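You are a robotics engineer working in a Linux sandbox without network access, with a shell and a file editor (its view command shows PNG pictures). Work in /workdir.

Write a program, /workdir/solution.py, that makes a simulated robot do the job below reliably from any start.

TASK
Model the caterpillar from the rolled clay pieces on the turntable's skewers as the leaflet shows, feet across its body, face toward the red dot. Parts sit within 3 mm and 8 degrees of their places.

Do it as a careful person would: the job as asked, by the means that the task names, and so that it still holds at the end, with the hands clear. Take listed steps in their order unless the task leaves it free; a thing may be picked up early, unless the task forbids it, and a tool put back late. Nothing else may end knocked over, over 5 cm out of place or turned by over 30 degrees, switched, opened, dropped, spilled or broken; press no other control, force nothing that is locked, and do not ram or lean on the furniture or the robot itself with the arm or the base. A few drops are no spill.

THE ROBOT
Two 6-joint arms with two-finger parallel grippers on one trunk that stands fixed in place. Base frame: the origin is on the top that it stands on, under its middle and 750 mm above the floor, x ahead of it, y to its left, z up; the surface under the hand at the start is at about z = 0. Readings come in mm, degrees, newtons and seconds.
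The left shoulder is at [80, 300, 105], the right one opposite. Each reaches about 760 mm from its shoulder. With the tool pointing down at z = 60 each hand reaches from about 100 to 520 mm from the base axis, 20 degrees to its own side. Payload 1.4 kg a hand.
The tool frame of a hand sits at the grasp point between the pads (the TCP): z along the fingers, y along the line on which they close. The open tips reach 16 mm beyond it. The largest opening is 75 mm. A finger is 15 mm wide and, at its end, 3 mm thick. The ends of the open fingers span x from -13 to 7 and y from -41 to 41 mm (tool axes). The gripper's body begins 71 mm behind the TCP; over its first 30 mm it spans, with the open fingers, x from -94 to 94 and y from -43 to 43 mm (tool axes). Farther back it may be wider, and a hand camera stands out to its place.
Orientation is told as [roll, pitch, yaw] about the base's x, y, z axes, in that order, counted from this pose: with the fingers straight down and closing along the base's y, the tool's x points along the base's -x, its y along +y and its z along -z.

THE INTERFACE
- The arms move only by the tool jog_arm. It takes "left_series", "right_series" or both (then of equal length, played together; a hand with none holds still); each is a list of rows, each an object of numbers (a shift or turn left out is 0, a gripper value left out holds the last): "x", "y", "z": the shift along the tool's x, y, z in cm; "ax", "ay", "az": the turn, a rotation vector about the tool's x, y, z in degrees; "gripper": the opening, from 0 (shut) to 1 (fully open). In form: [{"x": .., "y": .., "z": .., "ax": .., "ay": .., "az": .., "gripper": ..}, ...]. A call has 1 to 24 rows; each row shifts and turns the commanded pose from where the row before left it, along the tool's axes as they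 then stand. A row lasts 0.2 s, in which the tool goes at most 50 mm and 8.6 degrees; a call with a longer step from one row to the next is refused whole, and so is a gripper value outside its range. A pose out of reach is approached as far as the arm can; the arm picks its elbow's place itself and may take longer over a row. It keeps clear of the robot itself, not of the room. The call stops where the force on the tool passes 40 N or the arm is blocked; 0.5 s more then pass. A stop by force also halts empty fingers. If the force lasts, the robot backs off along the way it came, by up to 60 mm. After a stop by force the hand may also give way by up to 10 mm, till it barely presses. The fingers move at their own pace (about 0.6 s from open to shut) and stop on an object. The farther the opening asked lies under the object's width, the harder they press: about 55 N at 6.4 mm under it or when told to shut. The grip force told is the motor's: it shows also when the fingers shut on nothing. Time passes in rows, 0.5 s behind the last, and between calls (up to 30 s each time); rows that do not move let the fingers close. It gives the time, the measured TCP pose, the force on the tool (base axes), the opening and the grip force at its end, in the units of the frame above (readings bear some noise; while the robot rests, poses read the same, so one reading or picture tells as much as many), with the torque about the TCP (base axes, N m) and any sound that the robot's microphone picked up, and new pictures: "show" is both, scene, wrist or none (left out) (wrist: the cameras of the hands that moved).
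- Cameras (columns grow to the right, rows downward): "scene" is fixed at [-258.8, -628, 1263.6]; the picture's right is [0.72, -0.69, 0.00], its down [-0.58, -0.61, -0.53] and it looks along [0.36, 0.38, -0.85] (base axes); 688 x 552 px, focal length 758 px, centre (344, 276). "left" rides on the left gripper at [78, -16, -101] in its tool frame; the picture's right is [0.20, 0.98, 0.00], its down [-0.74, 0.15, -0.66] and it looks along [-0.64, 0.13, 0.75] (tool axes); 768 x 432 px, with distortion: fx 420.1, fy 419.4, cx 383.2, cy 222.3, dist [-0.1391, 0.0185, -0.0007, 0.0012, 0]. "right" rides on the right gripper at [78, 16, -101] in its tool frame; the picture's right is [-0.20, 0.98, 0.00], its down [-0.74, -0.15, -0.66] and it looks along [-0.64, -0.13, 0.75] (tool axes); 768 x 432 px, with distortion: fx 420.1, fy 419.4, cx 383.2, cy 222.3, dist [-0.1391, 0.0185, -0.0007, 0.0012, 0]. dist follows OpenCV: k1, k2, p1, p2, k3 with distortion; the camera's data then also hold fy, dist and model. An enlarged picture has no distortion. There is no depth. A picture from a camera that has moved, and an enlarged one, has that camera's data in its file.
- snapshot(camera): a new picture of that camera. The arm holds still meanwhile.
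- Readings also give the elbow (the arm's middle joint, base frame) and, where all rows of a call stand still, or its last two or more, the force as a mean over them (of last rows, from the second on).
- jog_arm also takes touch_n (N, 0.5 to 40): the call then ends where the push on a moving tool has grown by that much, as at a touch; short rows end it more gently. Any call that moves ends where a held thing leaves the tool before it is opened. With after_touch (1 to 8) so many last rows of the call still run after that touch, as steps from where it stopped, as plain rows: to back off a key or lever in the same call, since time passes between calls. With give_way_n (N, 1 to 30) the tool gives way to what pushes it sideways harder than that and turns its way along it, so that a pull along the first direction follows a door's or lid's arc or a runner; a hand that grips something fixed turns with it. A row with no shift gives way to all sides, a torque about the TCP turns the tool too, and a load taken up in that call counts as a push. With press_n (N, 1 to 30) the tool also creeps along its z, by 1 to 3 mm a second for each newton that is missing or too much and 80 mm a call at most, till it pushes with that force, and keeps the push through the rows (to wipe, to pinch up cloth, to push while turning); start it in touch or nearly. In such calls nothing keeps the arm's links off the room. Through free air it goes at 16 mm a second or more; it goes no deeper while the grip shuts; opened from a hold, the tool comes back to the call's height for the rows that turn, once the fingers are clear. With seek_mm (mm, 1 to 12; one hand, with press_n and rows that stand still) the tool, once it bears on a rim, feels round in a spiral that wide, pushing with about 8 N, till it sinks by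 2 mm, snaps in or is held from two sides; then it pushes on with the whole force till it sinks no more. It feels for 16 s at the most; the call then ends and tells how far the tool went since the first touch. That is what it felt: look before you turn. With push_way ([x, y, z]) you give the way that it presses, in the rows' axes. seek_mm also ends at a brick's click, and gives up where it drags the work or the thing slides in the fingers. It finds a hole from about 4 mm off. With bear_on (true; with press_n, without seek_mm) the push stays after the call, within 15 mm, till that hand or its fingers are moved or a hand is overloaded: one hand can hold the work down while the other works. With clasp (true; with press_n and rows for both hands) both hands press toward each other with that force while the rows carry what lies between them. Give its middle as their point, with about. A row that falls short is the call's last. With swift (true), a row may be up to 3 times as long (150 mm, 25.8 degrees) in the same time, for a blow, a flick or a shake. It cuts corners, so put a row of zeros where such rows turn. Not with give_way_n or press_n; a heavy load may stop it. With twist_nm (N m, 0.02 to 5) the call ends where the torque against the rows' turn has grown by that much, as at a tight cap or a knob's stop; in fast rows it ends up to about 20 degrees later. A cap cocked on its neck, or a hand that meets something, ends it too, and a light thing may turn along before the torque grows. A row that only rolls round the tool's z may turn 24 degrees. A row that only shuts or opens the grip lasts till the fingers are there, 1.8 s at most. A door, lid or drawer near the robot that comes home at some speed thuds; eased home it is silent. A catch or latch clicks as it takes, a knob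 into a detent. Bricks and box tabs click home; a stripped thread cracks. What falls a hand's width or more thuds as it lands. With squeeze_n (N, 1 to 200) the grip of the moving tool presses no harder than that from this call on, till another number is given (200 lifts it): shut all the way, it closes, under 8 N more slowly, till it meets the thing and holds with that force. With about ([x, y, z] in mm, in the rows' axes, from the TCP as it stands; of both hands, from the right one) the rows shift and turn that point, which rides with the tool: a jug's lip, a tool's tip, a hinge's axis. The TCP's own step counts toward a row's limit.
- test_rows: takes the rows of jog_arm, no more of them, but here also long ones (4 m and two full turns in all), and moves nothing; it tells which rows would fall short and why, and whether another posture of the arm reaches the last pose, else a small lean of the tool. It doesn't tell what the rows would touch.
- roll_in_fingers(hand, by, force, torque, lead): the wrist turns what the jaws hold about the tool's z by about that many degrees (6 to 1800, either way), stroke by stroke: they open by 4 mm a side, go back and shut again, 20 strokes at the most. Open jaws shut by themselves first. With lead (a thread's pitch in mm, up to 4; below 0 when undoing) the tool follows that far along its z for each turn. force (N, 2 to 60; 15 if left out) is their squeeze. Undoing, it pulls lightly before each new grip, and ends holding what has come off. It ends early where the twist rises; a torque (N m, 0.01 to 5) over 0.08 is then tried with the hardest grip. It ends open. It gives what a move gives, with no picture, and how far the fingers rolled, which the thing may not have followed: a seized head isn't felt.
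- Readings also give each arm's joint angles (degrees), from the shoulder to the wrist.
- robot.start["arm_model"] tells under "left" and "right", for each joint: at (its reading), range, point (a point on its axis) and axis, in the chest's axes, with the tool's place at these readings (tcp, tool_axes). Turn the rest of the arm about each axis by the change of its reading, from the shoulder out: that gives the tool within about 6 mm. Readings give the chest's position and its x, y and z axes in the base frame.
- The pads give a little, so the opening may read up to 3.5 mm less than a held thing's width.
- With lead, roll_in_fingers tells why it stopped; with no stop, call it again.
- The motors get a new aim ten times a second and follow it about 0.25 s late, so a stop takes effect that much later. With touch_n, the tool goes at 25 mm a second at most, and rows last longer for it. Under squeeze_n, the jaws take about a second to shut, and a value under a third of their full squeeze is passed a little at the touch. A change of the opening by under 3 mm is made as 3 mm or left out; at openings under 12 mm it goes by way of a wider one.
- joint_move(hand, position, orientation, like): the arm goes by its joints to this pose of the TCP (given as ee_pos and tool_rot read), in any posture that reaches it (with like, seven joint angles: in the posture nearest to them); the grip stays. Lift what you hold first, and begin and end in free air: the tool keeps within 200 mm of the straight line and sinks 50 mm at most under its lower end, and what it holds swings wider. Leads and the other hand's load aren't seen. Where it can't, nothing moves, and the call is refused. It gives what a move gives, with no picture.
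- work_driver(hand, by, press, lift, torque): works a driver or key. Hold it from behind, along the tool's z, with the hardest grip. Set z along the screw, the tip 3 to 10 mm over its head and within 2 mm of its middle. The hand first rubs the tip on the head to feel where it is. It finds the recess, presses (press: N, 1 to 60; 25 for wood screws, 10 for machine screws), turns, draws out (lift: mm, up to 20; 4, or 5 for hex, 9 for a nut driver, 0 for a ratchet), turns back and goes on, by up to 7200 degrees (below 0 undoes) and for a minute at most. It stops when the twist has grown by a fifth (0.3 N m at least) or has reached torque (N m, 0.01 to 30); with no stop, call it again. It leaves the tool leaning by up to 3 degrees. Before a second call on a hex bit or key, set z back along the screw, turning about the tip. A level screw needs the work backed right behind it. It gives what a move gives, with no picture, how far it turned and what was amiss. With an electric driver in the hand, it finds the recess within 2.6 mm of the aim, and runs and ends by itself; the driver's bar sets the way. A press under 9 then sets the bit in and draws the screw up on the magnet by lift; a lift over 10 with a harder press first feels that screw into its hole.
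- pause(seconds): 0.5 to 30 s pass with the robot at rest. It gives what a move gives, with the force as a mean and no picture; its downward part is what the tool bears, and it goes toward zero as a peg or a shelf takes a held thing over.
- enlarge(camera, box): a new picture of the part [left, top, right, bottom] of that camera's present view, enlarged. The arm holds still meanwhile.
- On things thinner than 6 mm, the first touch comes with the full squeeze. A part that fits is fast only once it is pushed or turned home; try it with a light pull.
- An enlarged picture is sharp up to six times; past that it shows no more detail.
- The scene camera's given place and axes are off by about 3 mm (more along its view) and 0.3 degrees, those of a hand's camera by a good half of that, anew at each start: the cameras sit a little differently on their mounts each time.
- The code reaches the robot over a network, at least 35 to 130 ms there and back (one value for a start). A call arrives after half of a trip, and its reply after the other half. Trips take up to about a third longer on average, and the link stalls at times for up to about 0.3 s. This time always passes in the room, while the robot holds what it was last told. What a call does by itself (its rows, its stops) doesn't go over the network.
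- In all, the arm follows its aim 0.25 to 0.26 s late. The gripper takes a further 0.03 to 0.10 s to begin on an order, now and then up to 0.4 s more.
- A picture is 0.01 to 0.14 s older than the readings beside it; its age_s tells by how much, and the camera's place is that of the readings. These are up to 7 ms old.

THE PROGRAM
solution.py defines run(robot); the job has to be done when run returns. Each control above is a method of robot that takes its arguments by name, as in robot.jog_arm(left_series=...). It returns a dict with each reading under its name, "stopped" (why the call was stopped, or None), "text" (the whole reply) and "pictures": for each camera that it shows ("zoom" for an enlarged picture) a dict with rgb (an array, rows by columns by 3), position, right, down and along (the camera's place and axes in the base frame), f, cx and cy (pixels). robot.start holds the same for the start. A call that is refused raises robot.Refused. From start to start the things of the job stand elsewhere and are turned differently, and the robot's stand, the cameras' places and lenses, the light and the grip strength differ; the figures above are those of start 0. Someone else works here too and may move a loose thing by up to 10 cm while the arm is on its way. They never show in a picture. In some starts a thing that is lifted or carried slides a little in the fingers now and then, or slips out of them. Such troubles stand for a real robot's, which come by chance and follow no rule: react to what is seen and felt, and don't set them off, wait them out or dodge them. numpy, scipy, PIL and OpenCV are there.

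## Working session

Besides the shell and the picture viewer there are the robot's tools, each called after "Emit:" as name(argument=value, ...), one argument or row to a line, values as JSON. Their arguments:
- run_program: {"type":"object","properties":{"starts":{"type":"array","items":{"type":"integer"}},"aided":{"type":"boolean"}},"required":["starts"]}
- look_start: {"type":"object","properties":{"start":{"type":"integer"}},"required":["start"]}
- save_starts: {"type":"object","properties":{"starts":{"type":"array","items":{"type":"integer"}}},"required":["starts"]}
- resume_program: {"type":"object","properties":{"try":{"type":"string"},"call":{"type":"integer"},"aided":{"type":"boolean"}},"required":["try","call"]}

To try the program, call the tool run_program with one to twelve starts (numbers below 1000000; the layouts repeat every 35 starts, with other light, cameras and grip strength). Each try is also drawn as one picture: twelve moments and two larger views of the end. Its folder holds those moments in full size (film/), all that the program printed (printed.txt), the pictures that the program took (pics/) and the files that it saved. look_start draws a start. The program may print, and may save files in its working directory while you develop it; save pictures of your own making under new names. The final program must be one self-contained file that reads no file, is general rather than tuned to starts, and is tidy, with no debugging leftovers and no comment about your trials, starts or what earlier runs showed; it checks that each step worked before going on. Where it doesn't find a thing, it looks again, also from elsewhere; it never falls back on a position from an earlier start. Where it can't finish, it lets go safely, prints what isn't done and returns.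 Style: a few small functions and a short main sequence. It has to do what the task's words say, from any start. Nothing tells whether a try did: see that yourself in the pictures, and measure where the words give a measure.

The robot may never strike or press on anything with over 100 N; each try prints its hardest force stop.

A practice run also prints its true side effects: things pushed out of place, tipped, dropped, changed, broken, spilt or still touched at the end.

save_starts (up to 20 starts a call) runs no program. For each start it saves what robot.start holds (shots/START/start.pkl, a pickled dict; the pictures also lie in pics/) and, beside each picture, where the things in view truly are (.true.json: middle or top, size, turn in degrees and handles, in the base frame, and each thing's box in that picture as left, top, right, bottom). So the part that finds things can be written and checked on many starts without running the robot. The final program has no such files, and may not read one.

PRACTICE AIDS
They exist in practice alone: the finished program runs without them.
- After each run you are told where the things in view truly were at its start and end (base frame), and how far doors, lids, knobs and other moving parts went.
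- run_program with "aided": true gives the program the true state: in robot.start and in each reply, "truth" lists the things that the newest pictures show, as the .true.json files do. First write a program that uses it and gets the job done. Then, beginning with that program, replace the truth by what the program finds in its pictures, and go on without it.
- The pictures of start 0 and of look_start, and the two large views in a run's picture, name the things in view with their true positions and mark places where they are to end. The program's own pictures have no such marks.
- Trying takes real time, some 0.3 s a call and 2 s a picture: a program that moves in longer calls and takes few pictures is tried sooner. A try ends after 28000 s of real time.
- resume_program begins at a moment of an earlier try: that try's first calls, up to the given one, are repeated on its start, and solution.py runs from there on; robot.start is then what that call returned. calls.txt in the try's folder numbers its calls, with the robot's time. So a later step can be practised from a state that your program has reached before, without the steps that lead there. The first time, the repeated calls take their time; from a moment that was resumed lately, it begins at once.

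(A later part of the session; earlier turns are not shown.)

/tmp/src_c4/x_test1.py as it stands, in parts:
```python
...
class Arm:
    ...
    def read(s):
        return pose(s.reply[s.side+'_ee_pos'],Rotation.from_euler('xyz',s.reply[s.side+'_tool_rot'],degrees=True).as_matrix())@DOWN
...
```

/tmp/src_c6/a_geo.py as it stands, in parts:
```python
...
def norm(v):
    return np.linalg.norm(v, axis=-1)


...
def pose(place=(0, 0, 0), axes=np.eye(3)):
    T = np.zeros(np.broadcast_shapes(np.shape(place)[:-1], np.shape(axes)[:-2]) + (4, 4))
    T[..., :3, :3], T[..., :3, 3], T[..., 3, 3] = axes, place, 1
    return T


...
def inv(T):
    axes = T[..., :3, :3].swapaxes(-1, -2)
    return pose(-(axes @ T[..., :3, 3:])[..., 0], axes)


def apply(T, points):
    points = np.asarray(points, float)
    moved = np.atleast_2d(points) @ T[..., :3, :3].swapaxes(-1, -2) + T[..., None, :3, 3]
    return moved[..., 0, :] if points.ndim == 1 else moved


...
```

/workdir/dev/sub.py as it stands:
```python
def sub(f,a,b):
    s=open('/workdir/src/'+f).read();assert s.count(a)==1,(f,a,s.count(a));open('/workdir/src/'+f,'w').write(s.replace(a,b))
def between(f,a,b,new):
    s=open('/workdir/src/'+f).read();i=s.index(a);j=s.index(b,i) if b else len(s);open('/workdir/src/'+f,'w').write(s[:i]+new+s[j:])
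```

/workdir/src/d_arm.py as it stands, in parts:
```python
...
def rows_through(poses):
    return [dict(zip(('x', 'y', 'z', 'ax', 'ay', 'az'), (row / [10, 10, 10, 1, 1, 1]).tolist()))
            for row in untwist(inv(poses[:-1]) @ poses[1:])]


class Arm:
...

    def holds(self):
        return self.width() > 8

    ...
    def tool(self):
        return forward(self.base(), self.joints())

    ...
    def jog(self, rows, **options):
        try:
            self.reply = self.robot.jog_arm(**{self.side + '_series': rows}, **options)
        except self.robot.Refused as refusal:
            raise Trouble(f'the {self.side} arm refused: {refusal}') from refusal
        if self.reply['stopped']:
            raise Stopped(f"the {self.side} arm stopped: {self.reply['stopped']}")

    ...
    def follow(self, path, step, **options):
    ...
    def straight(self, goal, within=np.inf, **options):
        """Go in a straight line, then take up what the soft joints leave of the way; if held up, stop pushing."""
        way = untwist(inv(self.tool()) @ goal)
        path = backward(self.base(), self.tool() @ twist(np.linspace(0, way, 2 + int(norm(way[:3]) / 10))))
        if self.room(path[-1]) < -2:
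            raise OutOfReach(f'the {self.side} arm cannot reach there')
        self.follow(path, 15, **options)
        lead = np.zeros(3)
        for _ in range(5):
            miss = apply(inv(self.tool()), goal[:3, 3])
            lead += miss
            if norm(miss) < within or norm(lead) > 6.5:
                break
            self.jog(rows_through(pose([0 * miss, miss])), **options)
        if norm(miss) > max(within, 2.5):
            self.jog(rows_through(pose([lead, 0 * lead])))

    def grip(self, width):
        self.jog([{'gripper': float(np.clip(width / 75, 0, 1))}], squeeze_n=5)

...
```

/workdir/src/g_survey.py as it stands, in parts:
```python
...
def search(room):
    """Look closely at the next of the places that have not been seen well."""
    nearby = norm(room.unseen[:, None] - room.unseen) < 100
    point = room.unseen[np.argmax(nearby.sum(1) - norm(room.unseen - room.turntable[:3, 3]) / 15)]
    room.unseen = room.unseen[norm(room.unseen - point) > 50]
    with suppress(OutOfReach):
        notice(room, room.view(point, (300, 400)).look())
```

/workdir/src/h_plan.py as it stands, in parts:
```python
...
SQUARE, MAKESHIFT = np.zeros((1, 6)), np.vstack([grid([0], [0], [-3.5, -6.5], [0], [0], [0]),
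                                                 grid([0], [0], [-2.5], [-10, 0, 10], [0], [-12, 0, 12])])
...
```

```bash
cd /workdir; cat > dev/t.sh <<'E'
#!/bin/sh
# troubles with context
for f in /workdir/runs/$1*/dev.txt; do echo "== $f"; grep -B${2:-4} "\(put_on\|verify\|recover\) TROUBLE" $f | grep -v "survey\|sight_turn" | cut -c1-${3:-185}; done
E
chmod +x dev/t.sh; dev/t.sh 020_start37; dev/t.sh 020_start7;  dev/t.sh 020_start19
```

```text
== /workdir/runs/020_start37/dev.txt
[185 t298 v56] inspect feet True [ 0.1  0.9 -0.7  0.   0.3 -0.5]
[188 t301 v58]    examine feet q0.81 m2 at [109.8  48.6   8.3] tilt 0 moved [-0.2 -1.4  1.8] 26.3 true [117.0, 39.0, 7.0] 0 154.0
[188 t301 v58] best_grasp feet 1.9 right pitch -0 slant -0 54.0
[191 t306 v59]    approach feet q0.10 m0 at [125.9  47.1  10.7] tilt 4 moved [16.1 -1.5  4.2] 6.8 true [104.0, 111.0, 7.0] 0 155.0
[191 t306 v59] put_on TROUBLE Trouble the feet does not lie as it did ['put_on', 'fetch', 'take_up', 'grasp', 'approach']
--
[231 t369 v79] best_grasp feet 2.9 right pitch 0 slant 0 54.0
[235 t381 v80]    approach feet q0.78 m1 at [ 97.7 121.    8.9] tilt 3 moved [-1.2 -0.1  2.4] 2.9 true [104.0, 111.0, 7.0] 0 155.0
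[239 t385 v80]       straight 2 4 err [-0.   0.5  0.9] 0.5deg F [ 0.1 -2.4 -1.1] 62.4
[241 t387 v80]       straight 1 2 err [-0.3  1.7 10.9] 0.7deg F [ 0.4 -0.7  0.3] 62.4
[243 t390 v80] put_on TROUBLE Trouble the fingers missed the feet ['put_on', 'fetch', 'take_up', 'grasp']
--
[284 t457 v100] best_grasp feet 2.9 right pitch 0 slant -0 54.0
[288 t469 v101]    approach feet q0.77 m1 at [ 97.2 121.6   9. ] tilt 3 moved [-0.9  1.2  2.5] 3.0 true [104.0, 111.0, 7.0] 0 155.0
[292 t473 v101]       straight 2 4 err [-0.4  0.5  1.7] 0.1deg F [ 1.3 -0.3 -0.2] 62.4
[294 t475 v101]       straight 1 2 err [-0.9  1.7  9.9] 0.4deg F [-0.7 -0.6 -0.6] 62.4
[296 t478 v101] put_on TROUBLE Trouble the fingers missed the feet ['put_on', 'fetch', 'take_up', 'grasp']
--
[593 t931 v189] best_grasp brown ball 2.4 right pitch 0 slant 0 34.0
[597 t943 v190]    approach brown ball q1.00 m1 at [236.4 122.4  25.7] tilt 2 moved [-0.4 -1.6  1.3] 1.6 true [242.0, 115.0, 25.0] 0 111.0
[601 t947 v190]       straight 2 4 err [-0.1  0.5  1.8] 0.8deg F [-0.3 -0.3  0.5] 44.7
[603 t949 v190]       straight 1 2 err [-0.   3.1 10.6] 0.7deg F [-0.7  0.1 -0.9] 44.7
[605 t951 v190] put_on TROUBLE Trouble the fingers missed the brown ball ['put_on', 'fetch', 'take_up', 'grasp']
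--
[679 t1074 v218] best_grasp bobble 45.0 left pitch -39 slant -9 21.0
[683 t1085 v219]    approach bobble q0.95 m2 at [ 101.  -189.3   12.2] tilt 179 moved [ 0.6 -1.   1.7] 0.9 true [112.0, -196.0, 9.0] 180 151.0
[688 t1089 v219]       straight 2 5 err [-0.2  1.4 -2. ] 0.8deg F [-1.2  1.1 -0.3] 29.9
[690 t1092 v219]       straight 1 2 err [ 1.2 -1.1 10.4] 0.6deg F [ 1.  -0.5 -0.4] 29.9
[692 t1094 v219] put_on TROUBLE Trouble the fingers missed the bobble ['put_on', 'fetch', 'take_up', 'grasp']
--
[730 t1158 v234] best_grasp bobble 45.0 left pitch -29 slant -9 21.0
[734 t1167 v235]    approach bobble q0.96 m2 at [ 101.7 -189.5   11.9] tilt 180 moved [ 0.6 -0.9  1.4] 0.7 true [112.0, -196.0, 9.0] 180 151.0
[735 t1168 v235]       straight 2 1 err [-0.9  1.6  0.1] 0.1deg F [0.3 0.7 0.2] 29.9
[738 t1171 v235]       straight 1 3 err [0.3 3.6 5.1] 0.9deg F [ 0.3 -0.9 -0.1] 29.9
[740 t1174 v235] put_on TROUBLE Trouble the fingers missed the bobble ['put_on', 'fetch', 'take_up', 'grasp']
--
[1506 t2223 v501]       straight 2 2 err [ 0.2  0.4 -1.4] 0.6deg F [ 0.7 -0.2 -0.1] 25.5
[1509 t2226 v501]       straight 1 3 err [ 0.2  0.3 -0.9] 0.1deg F [ 0.3 -0.4  0.2] 25.5
[1512 t2228 v502]    measure_load feeler q0.48 m0 at [307.1 -61.3 225.1] tilt 42 moved [-5.   0.5 -5.4] 9.2 true [319.0, -63.0, 217.0] 12 39.0
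[1512 t2228 v502] replant TROUBLE Trouble the feeler has slipped ['replant', 'take_up', 'measure_load']
[1512 t2228 v502] verify TROUBLE Trouble the feeler has slipped ['verify', 'replant', 'take_up', 'measure_load']
== /workdir/runs/020_start7/dev.txt
[408 t560 v117] best_grasp brown ball 13.8 right pitch -40 slant 8 34.0
[412 t570 v118]    approach brown ball q0.78 m0 at [453.2 176.6  28.3] tilt 4 moved [ 3.8 -0.   3.9] 3.9 true [463.0, 172.0, 25.0] 0 176.0
[415 t573 v118]       straight 2 3 err [-0.5  0.8  0.6] 0.3deg F [ 0.  -1.   0.5] 43.4
[417 t575 v118]       straight 1 2 err [ 0.4  1.1 15.5] 1.0deg F [1.5 1.3 0.8] 43.4
[419 t577 v118] put_on TROUBLE Trouble the fingers missed the brown ball ['put_on', 'fetch', 'take_up', 'grasp']
--
[737 t998 v228] best_grasp feeler 36.5 right pitch -24 slant -20 17.0
[740 t1008 v229]    approach feeler q1.00 m0 at [ 174.1 -188.4    8.7] tilt 80 moved [-1.1  0.6  0.3] 4.3 true [186.0, -169.0, 6.0] 81 -9.0
[742 t1010 v229]       straight 2 2 err [-0.  -0.4 -0.6] 0.9deg F [0.  0.9 0.1] 25.5
[743 t1011 v229]       straight 1 1 err [-0.2 -0.4  0. ] 0.2deg F [ 0.1 -0.8  0.6] 25.5
[746 t1016 v229] put_on TROUBLE Trouble the fingers missed the feeler ['put_on', 'fetch', 'take_up', 'grasp']
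--
[790 t1093 v251] best_grasp feeler 37.5 right pitch -24 slant -20 17.0
[794 t1105 v252]    approach feeler q0.99 m0 at [ 175.8 -180.6    8.7] tilt 80 moved [-0.8  0.3  0.3] 3.2 true [188.0, -163.0, 6.0] 81 -10.0
[797 t1108 v252]       straight 2 3 err [ 0.  -0.1 -1.1] 0.3deg F [-0.4  0.6 -0.6] 26.9
[800 t1111 v252]       straight 1 3 err [ 0.6 -0.1  0. ] 0.4deg F [-0.1  0.7 -0.6] 26.9
[803 t1115 v252] put_on TROUBLE Trouble the fingers missed the feeler ['put_on', 'fetch', 'take_up', 'grasp']
== /workdir/runs/020_start19/dev.txt
[421 t602 v128] best_grasp bobble 40.9 right pitch -45 slant 4 21.0
[424 t606 v129]    approach bobble q1.00 m0 at [239.2 242.5  25.1] tilt 165 moved [ 2.6 -0.6  0.2] 0.9 true [230.0, 250.0, 19.0] 164 40.0
[425 t608 v129]       straight 2 1 err [-0.7 -0.7 -1.4] 0.6deg F [-0.9 -1.2 -1.7] 30.1
[428 t611 v129]       straight 1 3 err [2.7 2.  5.3] 0.6deg F [ 0.3 -1.2  0.3] 30.1
[430 t613 v129] put_on TROUBLE Trouble the fingers missed the bobble ['put_on', 'fetch', 'take_up', 'grasp']
--
[676 t1014 v216] best_rest [ 271.3 -344.2   29.6] pitch 30 slant -0 tilt 66
[681 t1028 v216]       straight 1 4 err [ 0.8 -0.2  0.6] 0.4deg F [-0.2 -0.6 -0.1] 19.6
[686 t1033 v218]    examine bobble q0.13 m0 at [ 260.8 -360.6   31.2] tilt 11 moved [-4.3 -5.1  9.4] 10.6 true [247.0, -368.0, 19.0] 141 -31.0
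--
[1082 t1602 v346]       straight 1 1 err [-0.5  0.3 -0.2] 0.4deg F [-0.4  1.5 -1.5] 25.4
[1085 t1606 v347]    measure_load feeler q0.88 m0 at [375.1  23.4 231.2] tilt 14 moved [ 0.  -0.6  0.2] 13.7 true [366.0, 32.0, 217.0] 10 -105.0
[1085 t1606 v347] best_seating none
[1085 t1606 v347] replant TROUBLE Trouble the feeler cannot be seated in this grip ['replant', 'thread_on']
[1085 t1606 v347] verify TROUBLE Trouble the feeler cannot be seated in this grip ['verify', 'replant', 'thread_on']
```

```bash
cd /workdir && python3 - <<'E'
import re,glob,numpy as np
np.set_printoptions(precision=1,suppress=True)
for f in sorted(glob.glob('runs/0[12][059]_*/dev.txt')):
    F=[];E=[]
    for l in open(f):
        m=re.search(r'straight (\S+) (\d+) err \[(.*?)\] \S+ F \[(.*?)\]',l)
        if m: F.append(np.linalg.norm(np.array(m[4].split(),float)));E.append(np.linalg.norm(np.array(m[3].split(),float)))
    if F: print(f,len(F),np.percentile(F,[50,90,97,100]),np.percentile(E,[50,90,97,100]))
E
grep -h " straight " runs/020*/dev.txt | python3 -c "
import sys,re,numpy as np
for l in sys.stdin:
    m=re.search(r'straight (\S+) (\d+) err \[(.*?)\] \S+ F \[(.*?)\]',l)
    if np.linalg.norm(np.array(m[3].split(),float))>2.5: print(l.strip()[:110])"
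```

```text
runs/015_start14/dev.txt 161 [1.  1.9 2.3 4. ] [ 0.9  1.6  2.  14.4]
runs/015_start2/dev.txt 172 [ 1.1  2.1  3.7 10.1] [ 0.9  1.9 40.7 70.5]
runs/015_start4/dev.txt 179 [ 1.   1.9  6.6 27.4] [ 1.2 60.6 63.8 65.1]
runs/015_start7/dev.txt 78 [1.2 1.9 2.1 2.6] [1.  1.8 1.9 3.2]
runs/019_start12/dev.txt 130 [1.  2.  2.6 3.8] [1.  1.8 2.  3. ]
runs/019_start19/dev.txt 28 [1.1 1.7 1.8 1.8] [1.1 1.9 2.3 2.6]
runs/019_start37/dev.txt 134 [ 1.   2.3  4.6 34. ] [ 0.9  1.6  4.4 28.4]
runs/019_start4/dev.txt 147 [1.1 2.5 3.1 5.9] [ 1.   1.8  3.5 16.3]
runs/019_start7/dev.txt 127 [1.1 2.2 2.8 3.2] [1.  1.8 2.  4.1]
runs/020_start19/dev.txt 163 [1.1 1.8 2.3 2.9] [1.  1.9 5.3 8. ]
runs/020_start37/dev.txt 222 [1.  1.8 2.3 7.8] [ 0.9  1.8  5.4 13.4]
runs/020_start4/dev.txt 164 [ 1.1  2.   2.7 12. ] [ 1.   1.9  4.9 11.7]
runs/020_start7/dev.txt 125 [1.2 2.1 2.9 3.6] [ 0.9  1.7  2.5 15.5]
[132 t214 v45]       straight 1.5 3 err [ 0.5  1.9 -7.7] 0.8deg F [ 1.6 -2.2  0.1] 19.1
[333 t468 v105]       straight 1.5 3 err [ 0.3  0.3 -8. ] 0.5deg F [ 1.3 -1.3  0.6] 38.7
[428 t611 v129]       straight 1 3 err [2.7 2.  5.3] 0.6deg F [ 0.3 -1.2  0.3] 30.1
[562 t829 v179]       straight 2 3 err [3.3 0.1 5.9] 0.7deg F [0.9 1.2 0.3] 29.9
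[626 t939 v198]       straight 1 4 err [-1.2  5.6  0.8] 1.3deg F [ 1.  -1.8  0.7] 19.1
[1043 t1551 v333]       straight 0.9 3 err [0.4 0.6 4.5] 0.4deg F [ 0.4  0.5 -0.8] 15.8
[1158 t1723 v371]       straight 1.5 3 err [0.4 0.3 5.2] 1.0deg F [-0.3  1.5  0.2] 16.0
[1216 t1798 v388]       straight 1.5 6 err [-0.8 -0.1 -2.6] 0.9deg F [0.5 0.8 0.1] 15.5
[241 t387 v80]       straight 1 2 err [-0.3  1.7 10.9] 0.7deg F [ 0.4 -0.7  0.3] 62.4
[294 t475 v101]       straight 1 2 err [-0.9  1.7  9.9] 0.4deg F [-0.7 -0.6 -0.6] 62.4
[491 t771 v161]       straight 1.5 2 err [  0.4  -0.3 -13.4] 1.0deg F [ 0.1 -2.1 -0.5] 44.7
[603 t949 v190]       straight 1 2 err [-0.   3.1 10.6] 0.7deg F [-0.7  0.1 -0.9] 44.7
[690 t1092 v219]       straight 1 2 err [ 1.2 -1.1 10.4] 0.6deg F [ 1.  -0.5 -0.4] 29.9
[738 t1171 v235]       straight 1 3 err [0.3 3.6 5.1] 0.9deg F [ 0.3 -0.9 -0.1] 29.9
[785 t1253 v251]       straight 1 5 err [-1.4  0.6 -2.6] 0.1deg F [0.8 0.  2.1] 29.9
[1109 t1780 v356]       straight 1 3 err [ 1.7  4.6 -0.1] 0.1deg F [-0.2 -1.3 -0.4] 15.9
[1204 t1896 v388]       straight 1.5 2 err [ 0.2 -0.2  8.6] 1.0deg F [ 1.2 -0.2  0.3] 16.4
[174 t292 v49]       straight 1.5 3 err [-2.9 -1.3 -8.1] 0.8deg F [0.9 0.7 0.6] 52.5
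[181 t298 v50]       straight 0.7 6 err [-0.4  0.1 -3.2] 0.3deg F [ 0.3 -0.3  0.3] 52.5
[205 t336 v58]       straight 2 2 err [0.6 0.8 2.3] 1.0deg F [ 1.3 -0.5  0.8] 62.6
[220 t354 v61]       straight 1.5 3 err [ 0.2 -2.3 -9. ] 1.0deg F [1.5 1.1 0.7] 52.5
[472 t723 v126]       straight 1.5 6 err [-0.2 -0.8  3.1] 0.3deg F [ 0.1  0.4 -1.3] 44.6
[641 t977 v178]       straight 1.5 2 err [  0.7  -1.1 -11.2] 0.5deg F [ 0.2 -0.4  0.2] 32.6
[648 t982 v179]       straight 0.7 6 err [ 0.1 -0.1 -2.9] 0.6deg F [ 0.1 -0.5 -0.7] 32.6
[661 t993 v180]       straight 2 2 err [ 0.4 -0.  11.7] 0.3deg F [ 0.4  0.7 -1.2] 32.6
[689 t1047 v186]       straight 1 3 err [2.  4.4 0.6] 0.8deg F [-0.3 -1.7 -0.6] 20.2
[1170 t1785 v350]       straight 1.5 3 err [-1.5  0.5  4.7] 0.8deg F [ 0.2 -0.6  0.1] 16.2
[186 t272 v59]       straight 2 2 err [ 0.1 -0.3 12.8] 0.4deg F [-0.7  1.3 -1.4] 19.0
[373 t509 v106]       straight 1 6 err [ 1.2 -0.8  2.1] 0.2deg F [-0.4 -0.3 -0.1] 50.1
[417 t575 v118]       straight 1 2 err [ 0.4  1.1 15.5] 1.0deg F [1.5 1.3 0.8] 43.4
[463 t651 v137]       straight 2 3 err [1.8 4.2 5.4] 0.7deg F [-1.8 -3.  -0.8] 43.4
```

```bash
cd /workdir && cat > /tmp/e1.py <<'E'
exec(open('/workdir/dev/sub.py').read())
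between('d_arm.py',"        self.follow(path, 15, **options)",'    def grip(self','''        free, lead = self.force(), np.zeros(3)
        self.follow(path, 15, **options)
        for _ in range(5):
            miss = apply(inv(self.tool()), goal[:3, 3])
            lead += miss
            if norm(miss) < within:
                return
            if min(norm(self.force()), norm(self.force() - free)) > 4.5 or norm(lead) > 20:
                return self.jog(rows_through(pose([lead / 2, 0 * lead])))
            self.jog(rows_through(pose([0 * miss, miss])), **options)

''')
sub('d_arm.py',"    def holds(self):","""    def force(self):
        return np.array(self.reply[self.side + '_wrist_force'])

    def holds(self):""")
E
python3 /tmp/e1.py; cat > dev/b.sh <<'E'
#!/bin/sh
# the lines about one kind: run kind [from-call to-call]
grep -h "$2\|best_rest\|best_seating\|TROUBLE\|STOP\|MAKESHIFT" /workdir/runs/$1/dev.txt | grep -v survey | awk -F'[[ ]' -v a=${3:-0} -v b=${4:-99999} '$2>=a && $2<=b' | sed 's/  */ /g; s/ t[0-9]* v/ v/; s/measure_load/load/; s/ moved \[[^]]*\]//' | cut -c1-150
E
chmod +x dev/b.sh; dev/b.sh 020_start37 bobble 650 1130 | grep -v "load\|approach\|seating"
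```

```text
[678 v218] examine bobble q0.97 m2 at [ 100.4 -188.2 11.6] tilt 179 179.3 true [112.0, -196.0, 9.0] 180 151.0
[679 v218] best_grasp bobble 45.0 left pitch -39 slant -9 21.0
[692 v219] put_on TROUBLE Trouble the fingers missed the bobble ['put_on', 'fetch', 'take_up', 'grasp']
[720 v232] inspect bobble q0.13 m0 at [324.4 -92.3 111. ] tilt 0 2.7 true [112.0, -196.0, 9.0] 180 151.0
[720 v232] inspect bobble False None
[723 v234] examine bobble q0.99 m2 at [ 101.1 -188.6 11.2] tilt 179 179.4 true [112.0, -196.0, 9.0] 180 151.0
[730 v234] best_grasp bobble 45.0 left pitch -29 slant -9 21.0
[740 v235] put_on TROUBLE Trouble the fingers missed the bobble ['put_on', 'fetch', 'take_up', 'grasp']
[767 v248] inspect bobble q0.14 m0 at [324.1 -92.7 110.9] tilt 0 2.0 true [112.0, -196.0, 9.0] 180 151.0
[767 v248] inspect bobble False None
[770 v250] examine bobble q0.99 m2 at [ 101.3 -188.5 11.6] tilt 179 179.3 true [112.0, -196.0, 9.0] 180 151.0
[775 v250] best_grasp bobble 45.0 left pitch 20 slant -8 21.0
[788 v252] best_rest [219.8 75.6 26.9] pitch -50 slant -0 tilt 107
[796 v254] examine bobble q1.00 m2 at [240.6 64.4 19. ] tilt 164 163.5 true [245.0, 57.0, 19.0] 164 98.0
[796 v254] best_grasp bobble 40.9 left pitch -46 slant -0 21.0
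[808 v256] best_rest [189.3 104.9 29. ] pitch 30 slant -0 tilt 90
[816 v258] examine bobble q0.97 m2 at [210.6 121.8 20.4] tilt 163 163.2 true [215.0, 113.0, 19.0] 164 -17.0
[816 v258] best_grasp bobble 40.9 left pitch -44 slant 3 21.0
[824 v260] best_rest [228.3 77.1 28.6] pitch 40 slant 0 tilt 80
[832 v262] examine bobble q0.91 m0 at [236.3 82.2 19.9] tilt 1 1.3 true [243.0, 74.0, 21.0] 75 -51.0
[838 v264] examine bobble q1.00 m0 at [234.9 82.2 21.3] tilt 79 79.2 true [243.0, 74.0, 21.0] 75 -51.0
[843 v266] examine bobble q1.00 m0 at [234.2 79.2 20.3] tilt 1 1.0 true [243.0, 74.0, 21.0] 75 -51.0
[846 v268] examine bobble q0.83 m0 at [237.1 80.1 18.9] tilt 80 80.1 true [243.0, 74.0, 21.0] 75 -51.0
[846 v268] best_grasp bobble 4.1 left pitch -30 slant 1 21.0
[858 v270] best_rest [195.1 97.7 30. ] pitch 30 slant -0 tilt 20
[867 v272] examine bobble q1.00 m0 at [190. 93.9 17.3] tilt 1 1.0 true [197.0, 86.0, 19.0] 0 129.0
[870 v274] examine bobble q1.00 m0 at [192.6 92.9 17.3] tilt 1 1.3 true [197.0, 86.0, 19.0] 0 129.0
[873 v276] examine bobble q1.00 m0 at [189.2 95.4 17.5] tilt 1 1.0 true [197.0, 86.0, 19.0] 0 129.0
[877 v278] examine bobble q1.00 m0 at [190.1 91.8 17.5] tilt 1 0.9 true [197.0, 86.0, 19.0] 0 129.0
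[879 v278] best_grasp bobble 2.9 right pitch -10 slant 0 21.0
[911 v284] put_on bobble DONE cpu 279 rss 318
[914 v286] inspect bobble q1.00 m0 at [325.7 -94.2 110.4] tilt 0 0.3 true [332.0, -98.0, 112.0] 0 98.0
[914 v286] inspect bobble True [-0.1 0.3 -0.3 -0.1 -0.1 0.2]
[917 v288] examine bobble q1.00 m0 at [ 384.9 -448.1 18.2] tilt 1 1.0 true [399.0, -449.0, 19.0] 0 -104.0
[920 v290] examine bobble q1.00 m0 at [ 387.2 -447. 20.5] tilt 2 1.8 true [399.0, -449.0, 19.0] 0 -104.0
[923 v292] examine bobble q1.00 m0 at [ 384. -447.3 20.6] tilt 2 1.7 true [399.0, -449.0, 19.0] 0 -104.0
[926 v294] examine bobble q1.00 m0 at [ 384. -447.3 20.2] tilt 1 1.5 true [399.0, -449.0, 19.0] 0 -104.0
[926 v294] best_grasp bobble 1.7 right pitch -0 slant 0 21.0
[956 v300] put_on bobble DONE cpu 294 rss 318
[959 v302] inspect bobble q1.00 m0 at [ 319.9 -137.6 103.9] tilt 1 0.6 true [327.0, -143.0, 105.0] 0 60.0
[959 v302] inspect bobble True [-0.1 0.3 -0.1 0. -0.3 14.4]
[962 v304] examine bobble q0.08 m0 at [ 103.4 -418.5 15.3] tilt 77 77.1 true [327.0, -143.0, 105.0] 0 60.0
[992 v318] examine bobble q1.00 m0 at [ 138.5 -402.6 19.9] tilt 4 3.7 true [152.0, -408.0, 19.0] 0 -55.0
[995 v320] examine bobble q1.00 m0 at [ 138.3 -399.4 20.5] tilt 3 3.3 true [152.0, -408.0, 19.0] 0 -55.0
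[998 v322] examine bobble q1.00 m0 at [ 136.3 -402.5 20.2] tilt 1 1.2 true [152.0, -408.0, 19.0] 0 -55.0
[1001 v324] examine bobble q1.00 m0 at [ 140.4 -402.6 21.1] tilt 1 1.5 true [152.0, -408.0, 19.0] 0 -55.0
[1001 v324] best_grasp bobble 5.3 right pitch 30 slant 0 21.0
[1025 v330] put_on bobble DONE cpu 317 rss 318
[1028 v332] inspect bobble q1.00 m0 at [ 310.3 -175.7 98. ] tilt 0 0.2 true [318.0, -181.0, 99.0] 0 -56.0
[1028 v332] inspect bobble True [-0.5 0.8 -0. 0. 0. -0.2]
[1105 v356] best_rest [203.2 73.8 31.9] pitch 10 slant -8 tilt 77
```

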